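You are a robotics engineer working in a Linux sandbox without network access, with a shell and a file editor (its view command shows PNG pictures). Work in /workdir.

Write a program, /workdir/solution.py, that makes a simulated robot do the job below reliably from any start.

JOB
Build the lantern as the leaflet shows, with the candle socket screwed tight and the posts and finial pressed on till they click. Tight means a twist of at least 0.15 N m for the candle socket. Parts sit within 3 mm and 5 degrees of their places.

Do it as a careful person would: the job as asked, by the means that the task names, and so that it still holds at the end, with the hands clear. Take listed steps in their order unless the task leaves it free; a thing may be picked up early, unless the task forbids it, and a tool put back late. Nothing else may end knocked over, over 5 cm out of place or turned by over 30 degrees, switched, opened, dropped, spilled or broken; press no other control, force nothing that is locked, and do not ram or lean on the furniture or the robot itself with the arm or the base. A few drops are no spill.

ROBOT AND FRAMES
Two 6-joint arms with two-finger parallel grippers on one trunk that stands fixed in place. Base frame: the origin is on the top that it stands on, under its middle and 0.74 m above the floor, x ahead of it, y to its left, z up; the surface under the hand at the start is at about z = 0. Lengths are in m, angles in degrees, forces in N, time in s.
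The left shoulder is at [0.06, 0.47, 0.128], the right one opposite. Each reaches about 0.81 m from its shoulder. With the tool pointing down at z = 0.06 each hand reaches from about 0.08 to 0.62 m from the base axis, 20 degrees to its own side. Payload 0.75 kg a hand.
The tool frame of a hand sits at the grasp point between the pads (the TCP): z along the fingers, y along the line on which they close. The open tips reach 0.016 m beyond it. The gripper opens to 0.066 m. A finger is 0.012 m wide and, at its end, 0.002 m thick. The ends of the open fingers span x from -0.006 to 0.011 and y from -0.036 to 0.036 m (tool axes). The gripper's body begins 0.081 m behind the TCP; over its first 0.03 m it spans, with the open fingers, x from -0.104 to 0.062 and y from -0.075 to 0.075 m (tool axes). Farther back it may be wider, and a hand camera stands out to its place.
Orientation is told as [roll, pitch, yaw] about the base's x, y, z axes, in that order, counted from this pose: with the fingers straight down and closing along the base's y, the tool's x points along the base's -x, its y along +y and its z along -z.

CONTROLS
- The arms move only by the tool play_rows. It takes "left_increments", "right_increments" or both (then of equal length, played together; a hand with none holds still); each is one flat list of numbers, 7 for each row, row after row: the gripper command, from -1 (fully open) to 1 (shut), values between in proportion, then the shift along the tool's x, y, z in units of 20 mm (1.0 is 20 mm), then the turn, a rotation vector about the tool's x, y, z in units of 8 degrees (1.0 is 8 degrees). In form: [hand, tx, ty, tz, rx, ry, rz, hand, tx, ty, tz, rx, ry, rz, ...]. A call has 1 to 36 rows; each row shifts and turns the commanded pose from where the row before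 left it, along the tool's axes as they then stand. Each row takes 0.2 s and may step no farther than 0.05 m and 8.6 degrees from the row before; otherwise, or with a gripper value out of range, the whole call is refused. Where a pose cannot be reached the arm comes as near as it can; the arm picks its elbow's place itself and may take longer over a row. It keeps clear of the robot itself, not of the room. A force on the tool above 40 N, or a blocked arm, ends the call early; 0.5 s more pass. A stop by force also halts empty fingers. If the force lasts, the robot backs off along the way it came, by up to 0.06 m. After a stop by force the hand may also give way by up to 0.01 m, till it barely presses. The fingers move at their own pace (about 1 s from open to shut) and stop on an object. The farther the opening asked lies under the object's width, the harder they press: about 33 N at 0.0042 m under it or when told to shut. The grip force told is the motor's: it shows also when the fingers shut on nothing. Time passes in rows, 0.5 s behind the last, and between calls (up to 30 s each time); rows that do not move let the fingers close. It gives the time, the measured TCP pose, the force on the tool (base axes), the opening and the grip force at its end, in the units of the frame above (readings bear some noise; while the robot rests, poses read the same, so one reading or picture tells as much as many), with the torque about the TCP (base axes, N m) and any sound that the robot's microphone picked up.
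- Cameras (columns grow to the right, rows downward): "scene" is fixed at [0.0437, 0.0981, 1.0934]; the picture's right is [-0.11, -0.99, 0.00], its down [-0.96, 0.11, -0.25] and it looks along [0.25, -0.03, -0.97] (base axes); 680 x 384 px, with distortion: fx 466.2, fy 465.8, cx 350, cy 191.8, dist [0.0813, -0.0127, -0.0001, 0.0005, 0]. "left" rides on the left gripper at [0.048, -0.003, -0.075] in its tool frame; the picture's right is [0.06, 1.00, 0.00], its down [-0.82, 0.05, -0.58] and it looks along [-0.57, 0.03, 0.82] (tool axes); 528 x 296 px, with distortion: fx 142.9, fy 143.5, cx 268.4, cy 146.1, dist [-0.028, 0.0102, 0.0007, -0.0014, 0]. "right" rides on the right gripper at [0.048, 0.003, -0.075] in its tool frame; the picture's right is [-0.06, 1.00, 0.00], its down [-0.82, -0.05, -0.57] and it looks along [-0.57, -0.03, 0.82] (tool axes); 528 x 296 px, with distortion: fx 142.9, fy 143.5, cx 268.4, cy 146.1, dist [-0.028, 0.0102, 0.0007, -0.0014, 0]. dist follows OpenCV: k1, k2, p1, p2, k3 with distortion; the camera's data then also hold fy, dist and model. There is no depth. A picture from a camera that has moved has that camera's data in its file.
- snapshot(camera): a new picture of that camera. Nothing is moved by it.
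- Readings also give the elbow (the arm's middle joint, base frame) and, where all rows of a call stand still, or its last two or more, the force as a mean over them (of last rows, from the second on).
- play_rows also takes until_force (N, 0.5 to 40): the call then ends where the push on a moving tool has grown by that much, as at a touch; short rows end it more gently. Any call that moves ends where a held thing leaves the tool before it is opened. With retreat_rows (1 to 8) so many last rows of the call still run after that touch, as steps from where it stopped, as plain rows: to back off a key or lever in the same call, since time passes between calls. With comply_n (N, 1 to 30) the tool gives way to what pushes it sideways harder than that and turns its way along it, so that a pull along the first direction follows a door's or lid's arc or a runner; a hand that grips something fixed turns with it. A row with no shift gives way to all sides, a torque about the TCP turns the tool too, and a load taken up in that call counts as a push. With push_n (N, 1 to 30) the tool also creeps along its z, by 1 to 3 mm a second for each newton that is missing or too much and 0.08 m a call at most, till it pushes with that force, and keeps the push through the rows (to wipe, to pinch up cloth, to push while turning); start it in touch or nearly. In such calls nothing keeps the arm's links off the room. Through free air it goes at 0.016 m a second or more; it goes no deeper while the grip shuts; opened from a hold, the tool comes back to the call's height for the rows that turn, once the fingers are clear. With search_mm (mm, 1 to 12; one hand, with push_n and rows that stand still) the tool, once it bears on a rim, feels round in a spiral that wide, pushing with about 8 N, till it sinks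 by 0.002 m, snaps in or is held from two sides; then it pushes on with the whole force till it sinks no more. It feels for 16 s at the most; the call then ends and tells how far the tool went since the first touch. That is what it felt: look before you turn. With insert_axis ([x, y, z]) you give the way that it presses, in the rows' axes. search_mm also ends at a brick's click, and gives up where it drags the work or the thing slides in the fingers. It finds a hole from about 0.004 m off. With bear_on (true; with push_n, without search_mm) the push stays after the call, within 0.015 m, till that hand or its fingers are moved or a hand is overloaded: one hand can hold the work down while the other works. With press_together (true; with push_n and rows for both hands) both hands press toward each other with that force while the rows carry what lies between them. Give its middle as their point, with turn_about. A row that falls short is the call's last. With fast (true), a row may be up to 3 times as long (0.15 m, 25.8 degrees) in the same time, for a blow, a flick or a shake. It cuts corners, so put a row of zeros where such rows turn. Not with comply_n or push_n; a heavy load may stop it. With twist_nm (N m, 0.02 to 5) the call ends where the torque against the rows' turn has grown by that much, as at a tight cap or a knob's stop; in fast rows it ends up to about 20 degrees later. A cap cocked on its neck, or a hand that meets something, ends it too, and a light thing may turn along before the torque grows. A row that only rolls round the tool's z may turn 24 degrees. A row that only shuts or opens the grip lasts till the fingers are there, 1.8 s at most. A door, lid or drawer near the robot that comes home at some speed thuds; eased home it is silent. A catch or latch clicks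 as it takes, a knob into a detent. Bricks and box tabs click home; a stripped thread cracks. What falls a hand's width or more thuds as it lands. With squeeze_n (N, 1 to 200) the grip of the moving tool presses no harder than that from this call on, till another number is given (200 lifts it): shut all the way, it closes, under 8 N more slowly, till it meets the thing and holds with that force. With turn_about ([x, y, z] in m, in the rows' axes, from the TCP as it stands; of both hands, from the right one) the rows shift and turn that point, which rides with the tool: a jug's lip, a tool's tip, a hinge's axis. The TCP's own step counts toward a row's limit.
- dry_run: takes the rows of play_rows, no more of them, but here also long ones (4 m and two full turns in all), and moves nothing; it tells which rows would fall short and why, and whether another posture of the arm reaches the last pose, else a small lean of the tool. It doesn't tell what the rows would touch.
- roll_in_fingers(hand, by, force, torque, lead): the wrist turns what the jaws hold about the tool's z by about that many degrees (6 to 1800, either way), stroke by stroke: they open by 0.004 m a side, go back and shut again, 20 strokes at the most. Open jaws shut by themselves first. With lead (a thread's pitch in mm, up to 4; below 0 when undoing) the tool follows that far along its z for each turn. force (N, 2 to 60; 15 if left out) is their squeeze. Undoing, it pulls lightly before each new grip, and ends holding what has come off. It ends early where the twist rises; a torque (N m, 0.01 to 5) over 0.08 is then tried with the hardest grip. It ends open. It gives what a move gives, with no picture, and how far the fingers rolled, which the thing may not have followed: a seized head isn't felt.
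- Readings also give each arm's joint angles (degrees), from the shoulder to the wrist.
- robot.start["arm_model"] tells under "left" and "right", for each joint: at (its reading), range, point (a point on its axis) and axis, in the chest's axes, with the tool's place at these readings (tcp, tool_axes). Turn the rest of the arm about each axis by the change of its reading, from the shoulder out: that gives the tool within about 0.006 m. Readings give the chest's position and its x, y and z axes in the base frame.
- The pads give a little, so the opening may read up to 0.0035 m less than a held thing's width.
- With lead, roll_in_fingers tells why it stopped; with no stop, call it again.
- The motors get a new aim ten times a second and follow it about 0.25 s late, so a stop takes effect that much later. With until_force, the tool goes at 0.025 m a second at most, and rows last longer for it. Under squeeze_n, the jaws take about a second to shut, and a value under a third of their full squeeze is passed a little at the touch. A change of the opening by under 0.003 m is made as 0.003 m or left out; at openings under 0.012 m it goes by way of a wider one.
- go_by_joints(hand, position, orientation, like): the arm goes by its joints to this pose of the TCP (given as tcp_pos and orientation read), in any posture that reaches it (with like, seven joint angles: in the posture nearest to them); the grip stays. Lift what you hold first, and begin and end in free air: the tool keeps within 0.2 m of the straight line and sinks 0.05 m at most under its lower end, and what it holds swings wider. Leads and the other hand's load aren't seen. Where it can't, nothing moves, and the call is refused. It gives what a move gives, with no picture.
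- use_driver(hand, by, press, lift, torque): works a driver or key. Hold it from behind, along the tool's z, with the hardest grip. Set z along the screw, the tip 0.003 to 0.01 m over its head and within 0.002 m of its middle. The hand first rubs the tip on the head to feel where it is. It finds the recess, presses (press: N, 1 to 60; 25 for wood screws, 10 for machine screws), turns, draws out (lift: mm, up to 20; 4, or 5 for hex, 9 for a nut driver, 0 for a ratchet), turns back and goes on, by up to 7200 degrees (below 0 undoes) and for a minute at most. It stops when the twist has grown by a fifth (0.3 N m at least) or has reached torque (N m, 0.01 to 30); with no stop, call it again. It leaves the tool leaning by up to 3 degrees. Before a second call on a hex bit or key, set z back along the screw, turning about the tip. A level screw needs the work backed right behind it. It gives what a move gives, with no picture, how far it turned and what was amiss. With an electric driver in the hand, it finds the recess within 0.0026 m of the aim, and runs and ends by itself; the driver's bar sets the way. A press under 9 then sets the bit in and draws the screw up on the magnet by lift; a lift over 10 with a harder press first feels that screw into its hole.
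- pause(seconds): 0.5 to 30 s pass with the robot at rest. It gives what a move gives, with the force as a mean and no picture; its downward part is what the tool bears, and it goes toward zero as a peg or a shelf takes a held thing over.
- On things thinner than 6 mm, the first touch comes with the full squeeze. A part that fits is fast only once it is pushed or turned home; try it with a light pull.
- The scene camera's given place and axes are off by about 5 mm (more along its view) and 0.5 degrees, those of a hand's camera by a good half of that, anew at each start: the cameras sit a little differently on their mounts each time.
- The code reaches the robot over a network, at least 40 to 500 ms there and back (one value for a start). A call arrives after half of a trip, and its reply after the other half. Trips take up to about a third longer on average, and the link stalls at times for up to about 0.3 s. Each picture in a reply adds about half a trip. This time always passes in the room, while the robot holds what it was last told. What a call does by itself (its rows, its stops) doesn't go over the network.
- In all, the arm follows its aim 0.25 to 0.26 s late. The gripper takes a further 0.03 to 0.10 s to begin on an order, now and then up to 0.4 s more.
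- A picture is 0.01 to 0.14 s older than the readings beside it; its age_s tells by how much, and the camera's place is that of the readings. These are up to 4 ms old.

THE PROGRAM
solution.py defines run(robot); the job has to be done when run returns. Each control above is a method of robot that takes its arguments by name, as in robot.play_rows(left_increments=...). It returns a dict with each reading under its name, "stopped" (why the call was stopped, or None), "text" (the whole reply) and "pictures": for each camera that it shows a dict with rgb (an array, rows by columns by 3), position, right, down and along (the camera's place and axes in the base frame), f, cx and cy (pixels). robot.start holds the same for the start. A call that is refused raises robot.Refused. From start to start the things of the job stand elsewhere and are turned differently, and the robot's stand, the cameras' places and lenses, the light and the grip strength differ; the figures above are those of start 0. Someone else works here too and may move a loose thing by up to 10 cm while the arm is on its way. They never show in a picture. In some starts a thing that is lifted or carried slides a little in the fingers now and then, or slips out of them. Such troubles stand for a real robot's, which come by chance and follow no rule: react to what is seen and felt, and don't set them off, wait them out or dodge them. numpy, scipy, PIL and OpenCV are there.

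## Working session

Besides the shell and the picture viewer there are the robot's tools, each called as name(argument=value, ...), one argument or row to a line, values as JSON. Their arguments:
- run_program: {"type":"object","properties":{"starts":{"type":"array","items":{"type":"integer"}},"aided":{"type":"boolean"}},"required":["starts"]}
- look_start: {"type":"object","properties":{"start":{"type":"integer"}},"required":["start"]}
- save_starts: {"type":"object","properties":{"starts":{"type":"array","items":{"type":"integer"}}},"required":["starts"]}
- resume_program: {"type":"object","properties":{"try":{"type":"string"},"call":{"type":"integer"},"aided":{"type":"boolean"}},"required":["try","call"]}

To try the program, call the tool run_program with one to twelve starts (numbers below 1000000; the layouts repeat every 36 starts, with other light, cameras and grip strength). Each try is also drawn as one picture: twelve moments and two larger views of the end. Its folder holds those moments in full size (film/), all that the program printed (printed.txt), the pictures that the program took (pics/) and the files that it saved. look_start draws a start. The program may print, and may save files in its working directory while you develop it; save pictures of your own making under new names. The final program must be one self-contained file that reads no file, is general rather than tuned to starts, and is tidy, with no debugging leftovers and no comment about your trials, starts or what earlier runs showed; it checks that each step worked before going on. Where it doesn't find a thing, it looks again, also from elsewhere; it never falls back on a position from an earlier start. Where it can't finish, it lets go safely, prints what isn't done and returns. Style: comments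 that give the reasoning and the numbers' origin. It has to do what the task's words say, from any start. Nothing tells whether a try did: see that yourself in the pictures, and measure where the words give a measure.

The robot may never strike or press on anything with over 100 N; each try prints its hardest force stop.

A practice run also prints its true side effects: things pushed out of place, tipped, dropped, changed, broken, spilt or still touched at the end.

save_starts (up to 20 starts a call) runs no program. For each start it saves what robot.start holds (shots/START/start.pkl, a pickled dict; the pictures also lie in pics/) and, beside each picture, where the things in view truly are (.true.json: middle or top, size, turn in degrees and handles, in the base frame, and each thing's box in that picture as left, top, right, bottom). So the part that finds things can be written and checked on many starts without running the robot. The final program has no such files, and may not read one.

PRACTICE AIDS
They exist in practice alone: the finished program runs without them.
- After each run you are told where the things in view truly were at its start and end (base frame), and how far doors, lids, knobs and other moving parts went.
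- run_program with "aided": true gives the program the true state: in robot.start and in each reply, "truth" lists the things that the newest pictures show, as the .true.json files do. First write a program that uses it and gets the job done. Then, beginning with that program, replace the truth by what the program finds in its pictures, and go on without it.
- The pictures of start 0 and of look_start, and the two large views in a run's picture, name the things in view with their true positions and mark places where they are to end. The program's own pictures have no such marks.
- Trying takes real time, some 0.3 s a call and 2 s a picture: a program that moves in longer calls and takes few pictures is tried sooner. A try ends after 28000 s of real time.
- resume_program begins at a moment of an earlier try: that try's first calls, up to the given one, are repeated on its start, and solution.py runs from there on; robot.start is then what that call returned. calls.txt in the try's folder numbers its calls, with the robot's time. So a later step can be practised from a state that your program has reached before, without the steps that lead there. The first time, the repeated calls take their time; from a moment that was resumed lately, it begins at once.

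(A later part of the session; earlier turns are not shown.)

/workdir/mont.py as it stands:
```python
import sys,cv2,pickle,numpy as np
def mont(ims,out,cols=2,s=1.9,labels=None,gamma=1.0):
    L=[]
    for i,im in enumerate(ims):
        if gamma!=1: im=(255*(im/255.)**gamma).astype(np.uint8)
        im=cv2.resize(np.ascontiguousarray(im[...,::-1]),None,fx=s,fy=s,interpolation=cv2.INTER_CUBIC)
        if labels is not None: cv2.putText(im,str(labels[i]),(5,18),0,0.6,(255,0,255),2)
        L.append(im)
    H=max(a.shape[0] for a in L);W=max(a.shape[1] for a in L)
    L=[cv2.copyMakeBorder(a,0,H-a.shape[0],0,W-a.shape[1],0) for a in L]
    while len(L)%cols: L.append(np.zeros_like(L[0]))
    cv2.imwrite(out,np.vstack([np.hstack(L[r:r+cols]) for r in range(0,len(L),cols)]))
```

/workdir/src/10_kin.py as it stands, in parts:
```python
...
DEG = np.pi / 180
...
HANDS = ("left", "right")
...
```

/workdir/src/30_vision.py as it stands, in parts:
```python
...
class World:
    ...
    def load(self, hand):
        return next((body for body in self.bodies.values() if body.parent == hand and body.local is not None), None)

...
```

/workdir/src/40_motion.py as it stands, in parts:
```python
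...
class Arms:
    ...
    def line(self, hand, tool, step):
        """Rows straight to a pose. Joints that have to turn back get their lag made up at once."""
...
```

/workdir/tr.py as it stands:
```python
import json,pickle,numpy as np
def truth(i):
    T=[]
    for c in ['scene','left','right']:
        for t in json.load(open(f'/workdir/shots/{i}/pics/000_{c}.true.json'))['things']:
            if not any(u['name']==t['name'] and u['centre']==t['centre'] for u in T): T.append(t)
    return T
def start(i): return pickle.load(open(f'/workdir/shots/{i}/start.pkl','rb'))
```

```bash
cd /workdir; python3 -c "import matplotlib; print(matplotlib.__version__)" 2>&1 | tail -1; cat > t9.py <<'EOF'
from dev_env import *
L=pickle.load(open(sys.argv[1]+'/log.pkl','rb'))
S=230;im=np.full((S*4,S*8,3),255,np.uint8)
cols=[(0,0,255),(0,160,0),(255,0,0),(0,160,200),(200,0,200),(0,0,0)]
for k in range(4):
  for hi,h in enumerate(HANDS):
    R=[l for l in L if l[0]==k];d=np.array([l[1] for l in R]);q=np.array([l[2][h][0] for l in R])
    print(k,h,(R[0][2][h][1]/DEG).round(0))
    print('   up  ',(q[1]).round(2),q[-9].round(2),q[-7].round(2),q[-5].round(2));print('   down',q[-3].round(2),q[-1].round(2))
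    for g,js in enumerate(([0],[1],[2],[3,4,5])):
      ox,oy=(hi*4+g)*S,k*S;P=lambda x,y:(int(ox+S*(x+2.3)/3.2),int(oy+S-S*(y+2.8)/3.8))
      cv2.rectangle(im,(ox,oy),(ox+S,oy+S),(0,0,0));cv2.line(im,P(-2.3,-2.3),P(.9,.9),(200,200,200))
      for j in js:
        for i in range(1,len(d)-11): cv2.line(im,P(d[i],q[i,j]),P(d[i+1],q[i+1,j]),cols[j]);cv2.circle(im,P(d[i],q[i,j]),2,cols[j],-1)
cv2.imwrite('v/a.png',im)
EOF
python3 t9.py runs/009_start9
```

```text
ModuleNotFoundError: No module named 'matplotlib'
0 left [ 35. -12.  97.  -0.  95.   5.]
   up   [-0.2  -0.46 -0.25 -0.24 -0.25  0.07] [-0.27 -0.41 -0.46 -0.02  0.09 -0.08] [-0.32 -0.38 -0.42  0.09  0.12 -0.12] [ 0.11 -0.43 -0.39 -0.04 -0.05  0.21]
   down [ 0.45  0.31  0.63 -0.07  0.1   0.54] [ 0.52  0.42  0.31 -0.06  0.41  0.41]
0 right [ 35. -13.  98.   0.  95.   5.]
   up   [-0.22 -0.31 -0.46 -0.04 -0.21 -0.22] [-0.22 -0.31 -0.63 -0.14 -0.13 -0.24] [-0.2  -0.28 -0.6  -0.14 -0.09 -0.22] [-0.63 -0.27 -0.48  0.07 -0.24 -0.33]
   down [0.24 0.58 0.41 0.13 0.12 0.15] [0.46 0.46 0.35 0.03 0.22 0.56]
1 left [43. 23. 50. -0. 97. -2.]
   up   [-0.19 -0.36 -0.97  0.09  0.35 -0.27] [-0.13 -0.04 -1.33 -0.07  0.09  0.07] [-0.12 -0.01 -1.3  -0.07  0.13  0.08] [-0.24 -0.3  -1.03 -0.03  0.04 -0.13]
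   down [0.24 0.88 0.36 0.13 0.08 0.15] [0.23 0.99 0.22 0.1  0.21 0.33]
1 right [43. 24. 49.  0. 98. -2.]
   up   [-0.05 -1.32  0.61 -0.22 -0.49 -0.27] [-0.27 -1.15  0.06 -0.19 -0.31 -0.38] [-0.25 -1.24  0.31 -0.2  -0.46 -0.36] [-0.06 -0.94 -0.25 -0.3  -0.1  -0.39]
   down [0.31 0.64 0.08 0.04 0.3  0.2 ] [ 0.23  1.01 -0.63 -0.05  0.55  0.12]
2 left [41.  4. 75. -1. 61.  2.]
   up   [-0.25 -0.6  -0.8   0.08  0.13 -0.5 ] [-0.53 -0.97  0.27  0.18  0.02 -0.52] [-0.5  -0.96  0.39  0.16 -0.01 -0.48] [-0.09 -0.85 -0.18 -0.27  0.06 -0.2 ]
   down [ 0.13  0.15  1.02  0.32  0.14 -0.27] [0.16 0.22 0.67 0.08 0.43 0.1 ]
2 right [41.  3. 75. -1. 61.  1.]
   up   [-0.36 -0.8  -0.3  -0.16 -0.18 -0.22] [-0.42 -0.74 -0.41  0.11 -0.13 -0.4 ] [-0.42 -0.72 -0.34  0.1  -0.12 -0.39] [-0.31 -0.8  -0.41 -0.32 -0.17 -0.1 ]
   down [ 0.2   0.34  0.3  -0.09  0.38  0.2 ] [ 0.31  0.26  0.91  0.05 -0.36  0.22]
3 left [ 23. -37. 118.   1.  98.   2.]
   up   [-0.46  0.36 -0.63 -0.17 -0.3  -0.2 ] [-0.53  0.5  -0.5  -0.27 -0.46 -0.28] [-0.51  0.52 -0.45 -0.26 -0.43 -0.26] [-0.88  0.38 -0.6  -0.26 -0.34 -0.63]
   down [ 0.09  0.92  0.16 -0.11  0.05  0.17] [-0.19  0.87  0.17 -0.01 -0.11 -0.1 ]
3 right [ 23. -36. 118.   0.  97.   3.]
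   up   [ 0.04 -0.37  0.04  0.11 -0.15  0.35] [-0.23 -0.23 -0.19  0.01 -0.25 -0.04] [-0.22 -0.12 -0.11  0.03 -0.25 -0.12] [-0.31  0.   -0.25 -0.07 -0.12 -0.23]
   down [ 0.91  0.66  0.57 -0.09 -0.1   0.79] [ 0.76  0.55  0.46 -0.    0.01  0.86]
```

```bash
cd /workdir && ls && wc -l src/*.py && cat src/10_kin.py
```

```text
__pycache__
build.py
cal1.pkl
cal1.py
cal2.py
dev_env.py
f1.txt
f2.txt
feas.py
fitdims.py
geo0.py
lib0.py
mont.py
pal.py
pics
reach.py
rect.py
runs
shots
solution.py
src
start0
t1.py
t2.py
t3.py
t4.py
t5.py
t6.py
t7.py
t8.py
t9.py
tr.py
up.py
v
vis0.py
vv.pkl
  172 src/10_kin.py
  270 src/20_shapes.py
  360 src/30_vision.py
  223 src/40_motion.py
  153 src/50_plan.py
  112 src/70_job.py
   63 src/dev.py
   49 src/exp.py
   20 src/hyst.py
 1422 total
"""Builds the leaflet's lantern with two arms.

The parts are found by laying their outlines over the pictures. One Kalman filter holds the places
of all parts together with the errors of the arms' readings, so every picture also calibrates the
arm that took it. Each part is then taken with a grip that reaches both the part and its place
clear of everything else, lined up by eye, set down by feel, and checked.

Poses are 4 x 4 matrices. Lengths are in m and angles in radians unless a name says otherwise.
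"""
import collections
import functools
import itertools

import cv2
import numpy as np
from scipy.spatial import ConvexHull
from scipy.spatial.transform import Rotation

MM = 0.001
DEG = np.pi / 180
UP = np.array([0.0, 0.0, 1.0])
HANDS = ("left", "right")
OTHER = {"left": "right", "right": "left"}


class Trouble(Exception):
    """A step did not work; the text says what was seen or felt."""


# ---------------------------------------------------------------------------------- poses

def pose(position=(0, 0, 0), axes=None):
    result = np.eye(4)
    result[:3, 3] = position
    if axes is not None:
        result[:3, :3] = axes
    return result


def turn(axis, angle):
    """Rotation about axis 0, 1 or 2; an array of angles gives a stack of matrices."""
    angle = np.asarray(angle, float)
    i, j = (axis + 1) % 3, (axis + 2) % 3
    result = np.zeros(angle.shape + (3, 3))
    result[..., axis, axis] = 1
    result[..., i, i] = result[..., j, j] = np.cos(angle)
    result[..., j, i] = np.sin(angle)
    result[..., i, j] = -np.sin(angle)
    return result


def spin(vector):
    return Rotation.from_rotvec(vector).as_matrix()


def spin_of(axes):
    return Rotation.from_matrix(axes).as_rotvec()


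def inverse(frame):
    return pose(-frame[:3, 3] @ frame[:3, :3], frame[:3, :3].T)


def carry(frame, points):
    return np.asarray(points) @ frame[:3, :3].T + frame[:3, 3]


def nudged(frame, twist):
    """The frame shifted by twist[:3] and turned about its own origin by twist[3:]."""
    return pose(frame[:3, 3] + twist[:3], spin(twist[3:]) @ frame[:3, :3])


def raised(frames, height):
    result = np.array(frames)
    result[..., 2, 3] += height
    return result


def miss(frame, other):
    """Distance and angle between two poses."""
    return np.linalg.norm(frame[:3, 3] - other[:3, 3]), np.linalg.norm(spin_of(frame[:3, :3].T @ other[:3, :3]))


def lever(offset):
    """Turns the twist of a frame into that of a point fixed to it at this offset."""
    result = np.eye(6)
    result[:3, 3:] = np.cross(offset, np.eye(3))
    return result


def both(axes):
    return np.kron(np.eye(2), axes)


def unit(vector):
    return vector / (np.linalg.norm(vector, axis=-1, keepdims=True) + 1e-12)


def heading(vector):
    return np.arctan2(vector[1], vector[0])


def angle_between(a, b):
    return np.arccos(np.clip(unit(a) @ unit(b), -1, 1))


# ---------------------------------------------------------------------------------- the arms

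# The tool's axes at orientation [0, 0, 0]: fingers down, hand camera on the robot's side.
FINGERS_DOWN = np.diag([-1.0, 1.0, -1.0])
# Link lengths and joint ranges as robot.start["arm_model"] gives them; its third joint is fixed
# and left out. The two arms count their first, fourth and last joint in opposite senses.
SHOULDER = {"left": np.array([0.06, 0.47, 0.128]), "right": np.array([0.06, -0.47, 0.128])}
SENSE = {"left": -1.0, "right": 1.0}
UPPER_ARM = np.array([0.0596, 0.0, 0.300])
FOREARM, WRIST_TO_TCP = 0.300, 0.1997
# The ranges are narrowed by a few degrees, the size of the readings' error. A straight elbow
# (11 degrees) and a straight wrist (0) are kept away from, as rows cannot steer through them.
JOINT_LOW = np.array([-150, -95, 26, -165, 14, -170]) * DEG
JOINT_HIGH = np.array([150, 66, 168, 165, 121, 170]) * DEG


def links(hand, joints):
    """Poses of the upper arm, the forearm and the tool, for one row of joints or many."""
    q = np.moveaxis(np.asarray(joints), -1, 0)
    sense = SENSE[hand]
    upper = turn(2, sense * q[0]) @ turn(1, q[1])
    fore = upper @ turn(1, q[2])
    tool = fore @ turn(2, sense * q[3]) @ turn(1, q[4]) @ turn(2, sense * q[5])
    elbow = SHOULDER[hand] + upper @ UPPER_ARM
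    tcp = elbow + FOREARM * fore[..., 2] + WRIST_TO_TCP * tool[..., 2]
    frames = np.zeros((3,) + q.shape[1:] + (4, 4))
    frames[..., 3, 3] = 1
    for frame, axes, at in zip(frames, (upper, fore, tool), (SHOULDER[hand], elbow, tcp)):
        frame[..., :3, :3], frame[..., :3, 3] = axes, at
    return frames


def forward(hand, joints):
    return links(hand, joints)[2]


def jacobian(hand, joints):
    frames = forward(hand, joints + np.vstack([np.zeros(6), 1e-6 * np.eye(6)]))
    return np.hstack([frames[1:, :3, 3] - frames[0, :3, 3],
                      spin_of(frames[1:, :3, :3] @ frames[0, :3, :3].T)]).T / 1e-6


def solve(hand, tool):
    """Joints for one tool pose or many, elbow up and wrist bent down; ranges are not checked."""
    x, y, z = np.moveaxis(tool[..., :3, 3] - WRIST_TO_TCP * tool[..., :3, 2] - SHOULDER[hand], -1, 0)
    upper, kink = np.linalg.norm(UPPER_ARM), np.arctan2(UPPER_ARM[0], UPPER_ARM[2])
    bend = np.arccos(np.clip((x * x + y * y + z * z - upper**2 - FOREARM**2) / (2 * upper * FOREARM), -1, 1))
    lean = np.arctan2(np.hypot(x, y), z) - np.arctan2(FOREARM * np.sin(bend), upper + FOREARM * np.cos(bend))
    rest = turn(1, -lean - bend) @ turn(2, -np.arctan2(y, x)) @ tool[..., :3, :3]
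    sense = SENSE[hand]
    return np.stack([sense * np.arctan2(y, x), lean - kink, bend + kink,
                     sense * np.arctan2(rest[..., 1, 2], rest[..., 0, 2]), np.arccos(np.clip(rest[..., 2, 2], -1, 1)),
                     sense * np.arctan2(rest[..., 2, 1], -rest[..., 2, 0])], axis=-1)


def joint_room(joints):
    """How far the joint nearest to the end of its range is from it; below 0 is out of reach."""
    return np.minimum(joints - JOINT_LOW, JOINT_HIGH - joints).min(axis=-1)


def tool_axes(towards, lean):
    """Fingers leaning from straight down towards a heading. They close square to that heading,
    and the hand camera is on the side that they lean away from (for a lean below 0, on top)."""
    return turn(2, towards) @ turn(1, -lean) @ FINGERS_DOWN
```

```bash
cd /workdir && cat src/20_shapes.py
```

```text
# ---------------------------------------------------------------------------------- shapes

class Shape:
    """Convex pieces, each of one material. Sizes are given in mm."""

    def __init__(self, creases=False):
        self.creases = creases      # whether edges within one material show well enough to use
        self.planes, self.materials, self.corners = [], [], []
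        self.lines, self.rings, self.cones = [], [], []
        self.bulk = []              # (middle, half sizes) of what the arms have to keep clear of

    def piece(self, material, corners):
        corners = np.asarray(corners, float) * MM
        planes = ConvexHull(corners).equations
        self.planes.append(planes[np.unique(planes.round(5), axis=0, return_index=True)[1]])
        self.materials.append(MATERIALS.index(material))
        self.corners.append(corners)
        self.radius = np.linalg.norm(np.vstack(self.corners), axis=1).max()
        return self

    def box(self, material, half, low, high, at=(0, 0), top=None):
        """A block, or with the half sizes of its top a stump of a pyramid."""
        signs = np.array([(1, 1), (-1, 1), (-1, -1), (1, -1)])
        foot = np.c_[signs * half + at, [low] * 4]
        head = np.c_[signs * (half if top is None else top) + at, [high] * 4]
        self.lines += list(zip(head * MM, np.roll(head, 1, 0) * MM))
        if high - low > 0.5:        # anything thinner is a mark on a face: a hole or a groove
            self.lines += list(zip(foot * MM, np.roll(foot, 1, 0) * MM)) + list(zip(foot * MM, head * MM))
        return self.piece(material, np.vstack([foot, head]))

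    def lathe(self, material, profile, at=(0, 0)):
        """A turned piece from (radius, height) pairs, bottom up."""
        around = np.arange(16) * np.pi / 8
        for (r0, z0), (r1, z1) in zip(profile, profile[1:]):
            if z1 > z0:
                self.piece(material, [(at[0] + r * np.cos(a), at[1] + r * np.sin(a), z)
                                      for r, z in ((r0, z0), (r1, z1)) for a in around])
            if z1 - z0 > 0.5:
                self.cones.append(np.array([*at, r0, z0, r1, z1]) * MM)
        flat = profile[-1][1] - profile[0][1] <= 0.5
        self.rings += [np.array([*at, r, z]) * MM for r, z in profile[-1 if flat else 0:]]
        return self

    def bowl(self, material, section):
        """A hollow turned wall from its section: inner foot, inner rim, outer rim, outer foot."""
        for start in np.arange(16) * np.pi / 8:
            self.piece(material, [(1.01 * r * np.cos(a), 1.01 * r * np.sin(a), z)
                                  for r, z in section for a in (start, start + np.pi / 8)])
        self.rings += [np.array([0, 0, r, z]) * MM for r, z in section[2:]]
        self.cones.append(np.array([0, 0, *section[3], *section[2]]) * MM)
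        return self

    def fills(self, half, low, high, at=(0, 0)):
        """Room that the shape takes up: a block, or for a single half size a cylinder."""
        self.bulk.append((np.array([*at, (low + high) / 2]) * MM, np.append(half, (high - low) / 2) * MM))
        return self

    def outline(self, eye, step):
        """Points about a step apart on all edges as seen from the eye, with their directions."""
        lines = list(self.lines)
        for x, y, r0, z0, r1, z1 in self.cones:
            off = eye[:2] - (x, y)
            cosine = (r0 + (r1 - r0) * (eye[2] - z0) / (z1 - z0)) / (np.hypot(*off) + 1e-9)
            if abs(cosine) < 1:
                for a in heading(off) + np.arccos(cosine) * np.array([1, -1]):
                    lines.append([np.array([x + r * np.cos(a), y + r * np.sin(a), z])
                                  for r, z in ((r0, z0), (r1, z1))])
        points, directions = [], []
        for a, b in lines:
            count = int(np.clip(np.linalg.norm(b - a) / step, 1, 40))
            points.append(a + (np.arange(count)[:, None] + 0.75) / (count + 0.5) * (b - a))
            directions.append(np.tile(unit(b - a), (count, 1)))
        for x, y, r, z in self.rings:
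            count = int(np.clip(2 * np.pi * r / step, 6, 90))
            a = np.arange(count) * 2 * np.pi / count
            points.append(np.c_[x + r * np.cos(a), y + r * np.sin(a), np.full(count, z)])
            directions.append(np.c_[-np.sin(a), np.cos(a), np.zeros(count)])
        return np.vstack(points), np.vstack(directions)

    def cast(self, eye, rays, shrink=0.0):
        """Distance along each ray to the first piece (infinite for none), and its material."""
        depth, material = np.full(len(rays), np.inf), np.zeros(len(rays), int)
        for planes, kind in zip(self.planes, self.materials):
            height = planes[:, :3] @ eye + planes[:, 3] + shrink
            slope = rays @ planes[:, :3].T
            crossing = -height / np.where(np.abs(slope) < 1e-9, 1e-9, slope)
            enter = np.where(slope < -1e-9, crossing, 0).max(axis=1)
            leave = np.where(slope < -1e-9, np.inf, crossing).min(axis=1)
            hit = (enter < leave) & (enter < depth)
            depth[hit], material[hit] = enter[hit], kind
        return depth, material


# How each material looks: mean and spread of log green, log red/green and log green/blue, with
# the table's own colour taken off. "robot" is never trusted as a backdrop.
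PALETTE = {
    "table": ((0.00, 0.00, 0.00), (0.22, 0.03, 0.07)),
    "mahogany": ((-1.10, 0.47, 0.16), (0.30, 0.12, 0.14)),
    "hole": ((-2.30, 0.40, -0.05), (0.40, 0.22, 0.16)),
    "pine": ((-0.38, 0.22, 0.35), (0.32, 0.07, 0.11)),
    "groove": ((-1.30, 0.32, 0.44), (0.45, 0.11, 0.19)),
    "oak": ((-0.80, 0.31, 0.30), (0.55, 0.08, 0.13)),
    "brass": ((-0.70, 0.31, 0.76), (0.40, 0.09, 0.26)),
    "tin": ((-0.20, 0.02, 0.00), (0.38, 0.06, 0.14)),
    "tin wall": ((-0.55, 0.04, 0.04), (0.35, 0.04, 0.09)),
    "wax": ((0.05, 0.00, -0.04), (0.25, 0.04, 0.09)),
    "red": ((-1.50, 1.30, 0.08), (0.42, 0.30, 0.13)),
    "green": ((-0.60, -0.60, 0.62), (0.36, 0.22, 0.20)),
    "blue": ((-1.08, -0.30, -0.78), (0.28, 0.18, 0.18)),
    "yellow": ((-0.21, 0.17, 1.12), (0.24, 0.07, 0.26)),
    "red glass": ((-1.60, 1.03, 0.07), (0.75, 0.55, 0.16)),
    "green glass": ((-0.80, -0.10, 0.36), (0.50, 0.26, 0.28)),
    "blue glass": ((-1.25, 0.00, -0.48), (0.58, 0.20, 0.35)),
    "yellow glass": ((-0.55, 0.34, 1.09), (0.20, 0.09, 0.48)),
    "shelf": ((-0.70, 0.38, 0.65), (0.45, 0.08, 0.20)),
    "paper": ((0.05, -0.01, -0.14), (0.20, 0.03, 0.05)),
    "finger": ((-1.60, 0.00, -0.10), (0.35, 0.10, 0.15)),
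    "print": ((-0.87, 0.15, 0.24), (0.45, 0.25, 0.16)),
    "robot": ((0.00, 0.00, 0.00), (9.00, 9.00, 9.00)),
}
MATERIALS = list(PALETTE)
MOTLEY = ("print", "red glass", "green glass", "blue glass", "yellow glass")

# The parts, measured in the hand cameras' pictures. Each stands upright on its origin, as it does
# in the lantern, except that a post's origin is at its shoulder, over the tenon.
BASE_TOP, POST_OFFSET = 36 * MM, 55 * MM
CORNERS = ((1, 1), (-1, 1), (-1, -1), (1, -1))


def base_shape(step=17.5, top=36, stud=3.0, tip=48.5):
    shape = Shape().box("mahogany", 78, step, top).box("print", 84, 0, step - 3).box("mahogany", 84, step - 3, step)
    for x, y in CORNERS:
        shape.box("hole", 7.25, top, top + 0.05, at=(55 * x, 55 * y))
    return shape.lathe("brass", [(stud, top), (stud, tip), (1.5, 52)]).fills((84, 84), 0, 36).fills(3, 36, 52)


def dish_shape(foot=24, rim=27.5, high=12, wall=1.3, floor=2, inner=23.4, hole=3.6):
    shape = Shape(creases=True).lathe("tin", [(inner, floor - 0.4), (inner, floor)])
    shape.bowl("tin wall", [(inner, floor), (rim - wall, high), (rim, high), (foot, 0)])
    return shape.lathe("table", [(hole, floor), (hole, floor + 0.05)]).fills(27.5, 0, 12)


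def socket_shape(stem=8.8, neck=16.7, shoulder=19, cup=14.2, high=38.8):
    shape = Shape().lathe("brass", [(stem, 0), (stem, neck), (cup, shoulder), (cup, high)])
    return shape.lathe("groove", [(10.5, high), (10.5, high + 0.05)]).fills(14.3, 18, 39).fills(9, 0, 18)


def candle_shape(radius=10, high=55.5):
    return Shape(creases=True).lathe("wax", [(radius, 0), (radius, high)]).fills(10, 0, 61)


def post_shape(half=11.5, high=130, peg=4.3, tip=141, groove=2.5):
    shape = Shape(creases=True).box("pine", half, 0, high).box("pine", 6.5, -14, 0)
    shape.box("groove", (half + 0.05, groove), 0.1, high - 8).box("groove", (groove, half + 0.05), 0.1, high - 8)
    return shape.lathe("pine", [(peg, high), (peg, high + 5), (1.5, tip)]).fills((11.5, 11.5), 0, 130).fills(5, -14, 141)


def pane_shape(colour, half=48, thick=2, high=128, border=11):
    shape = Shape().box(colour + " glass", (half - border, 0.6), border, high - border)
    for side in (1, -1):
        shape.box(colour, (border / 2, thick), 0, high, at=(side * (half - border / 2), 0))
    shape.box(colour, (half - border, thick), 0, border).box(colour, (half - border, thick), high - border, high)
    return shape.fills((48, 2), 0, 128)


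def frame_shape(outer=71.8, inner=40.2, high=12.5, hole=5):
    shape = Shape()
    middle, bar = (outer + inner) / 2, (outer - inner) / 2
    for side in (1, -1):
        for half, at in (((outer, bar), (0, side * middle)), ((bar, inner), (side * middle, 0))):
            shape.box("mahogany", half, 0, high, at).fills(half, 0, high, at)
    for x, y in CORNERS:
        shape.lathe("hole", [(hole, high), (hole, high + 0.05)], at=(55 * x, 55 * y))
    return shape


def roof_shape(eaves=66, low=12, ridge=16, high=48, chimney=15.9, cap=67.5, pin=3.7, lip=38):
    shape = Shape(creases=True).box("tin", eaves, low, high, top=ridge).box("tin", lip, 0, low)
    shape.lathe("tin", [(chimney, high), (chimney, cap)]).lathe("brass", [(pin, cap), (pin, 75), (1.2, 79)])
    for half, bottom in ((66, 12), (53, 21), (41, 30), (28, 39)):
        shape.fills((half, half), bottom, bottom + 9)
    return shape.fills((lip, lip), 0, 12).fills(16, 48, 68).fills(4, 68, 79)


def finial_shape(collar=10.8, neck=12, belly=13.9, waist=19.4, upper=10.7, shoulder=29.1, crown=2, high=34):
    profile = [(collar, 0), (collar, neck), (belly, waist), (upper, shoulder), (crown, high)]
    return Shape().lathe("red", profile).fills(14, 0, 34)


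def holder_shape(long=108, wide=24.3, step=6, high=24):
    return Shape().box("oak", (108, 30), 0, step).box("oak", (long, wide), step, high).fills((108, 30), 0, 24)


def rack_shape(step=8, high=34, cheek=6.0, half=39):
    shape = Shape().box("oak", (40, 90), 0, step)
    for slot, side in itertools.product(PANE_SLOTS, (1, -1)):
        shape.box("oak", (half, cheek / 2), step, high, at=(0, slot / MM + side * (2.5 + cheek / 2)))
    return shape.fills((40, 90), 0, 34)


def shelves_shape(gap=260, wide=421, deep=215, high=115, slab=14):
    """The two shelves at the back of the table; the origin lies midway between their fronts."""
    shape = Shape().fills((20, 900), 0, 900, at=(deep + 30, 0))     # the wall behind them
    for side in (1, -1):
        at = (deep / 2, side * (gap + wide / 2))
        shape.box("shelf", (deep / 2, wide / 2), high - slab, high, at).fills((deep / 2, wide / 2), 0, high, at)
        for y in np.linspace(gap + 7, gap + wide - 7, 4):
            shape.box("shelf", (deep / 2 - 2, 6), 0, high - slab, at=(deep / 2, side * y))
        shape.fills((45, 140), high, high + 85, at=(105, side * (gap + 280)))   # their tins
    return shape


def leaflet_shape(half=210, high=305):
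    return Shape().box("paper", (1, half), 0, high).fills((30, half), 0, high, at=(28, 0))


# Where the posts stand along their holder's x and the panes along their rack's y.
POST_SLOTS = np.array([-84, -28, 28, 84]) * MM
PANE_SLOTS = np.array([-69, -23, 23, 69]) * MM


def finger_shape(width, tip=16, near=8.3, far=-1.5, root=-28, flare=7.6, slope=25, side=19.8):
    """The two fingers' sharp edges in the tool frame, which show where the hand camera sits."""
    shape = Shape()
    for s in (1, -1):
        def at(x, y, z):
            return np.array([x, s * (width / MM / 2 + y), z])
        a, b, c, d = at(near, 0, tip), at(far, 0, tip), at(root, flare, -55), at(side, slope, -40)
        shape.piece("finger", [a, b, c, d, at(near, 1.5, tip), at(far, 1.5, tip), at(root, slope, -55)])
        shape.lines += [(a * MM, b * MM), (b * MM, (b + 0.85 * (c - b)) * MM),
                        (at(near, 1.5, tip) * MM, (0.4 * at(near, 1.5, tip) + 0.6 * d) * MM)]
    return shape


@functools.lru_cache(None)
def hand_shape(width):
    """What the hand hides, with a millimetre or two to spare."""
    shape = Shape()
    for s in (1, -1):
        for sections in (((17.5, -5.5, 7, -0.7, 4), (-40, -25, 20, -0.7, 27), (-58, -33, 22, -0.7, 28)),
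                         ((-38, -30, 22, 2, 27), (-47, -33, 29.5, 2, 27.5), (-57, -33, 29.5, 2, 27.5),
                          (-80, -33, 20, 2, 28))):
            shape.piece("robot", [(x, s * (width / MM / 2 + y), z) for z, x0, x1, y0, y1 in sections
                                  for x in (x0, x1) for y in (y0, y1)])
    for half, low, high, x in (((28, 80), -98, -74, -6), ((44, 44), -225, -95, 0), ((40, 30), -138, -88, -80)):
        shape.box("robot", half, low, high, at=(x, 0)).fills(half, low, high, at=(x, 0))
    reach = width / MM / 2
    return shape.fills((14, reach + 14), -15, 17).fills((30, reach + 27), -75, -15).fills((22, 14), -110, -66, at=(42, 0))


def limb_shapes():
    """Upper arm and forearm, each in its own frame, stout enough to cover their motors."""
    upper, fore = Shape(), Shape()
    for limb, half, low, high, x in ((upper, (35, 55), -30, 320, 0), (upper, (60, 55), 260, 345, 35),
                                     (fore, (35, 55), -30, 90, 0), (fore, (30, 30), 90, 210, 0),
                                     (fore, (40, 45), 200, 335, 0)):
        limb.box("robot", half, low, high, at=(x, 0)).fills(half, low, high, at=(x, 0))
    return upper, fore


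def stand_shape():
    """The arms' feet and the pole between them, in the base frame."""
    shape = Shape().lathe("robot", [(58, 0), (58, 30), (40, 90)]).fills(58, 0, 90)
    shape.piece("robot", [(x + dx, y, z) for x, z in ((0, 60), (-40, 600)) for dx in (-24, 24) for y in (-24, 24)])
    for y in (470, -470):
        shape.lathe("robot", [(105, 0), (105, 15), (70, 15), (60, 130)], at=(60, y))
        shape.box("robot", (60, 45), 0, 50, at=(-60, y)).fills(105, 0, 15, at=(60, y)).fills(68, 0, 150, at=(60, y))
    return shape.fills((40, 25), 90, 700, at=(-15, 0))
```

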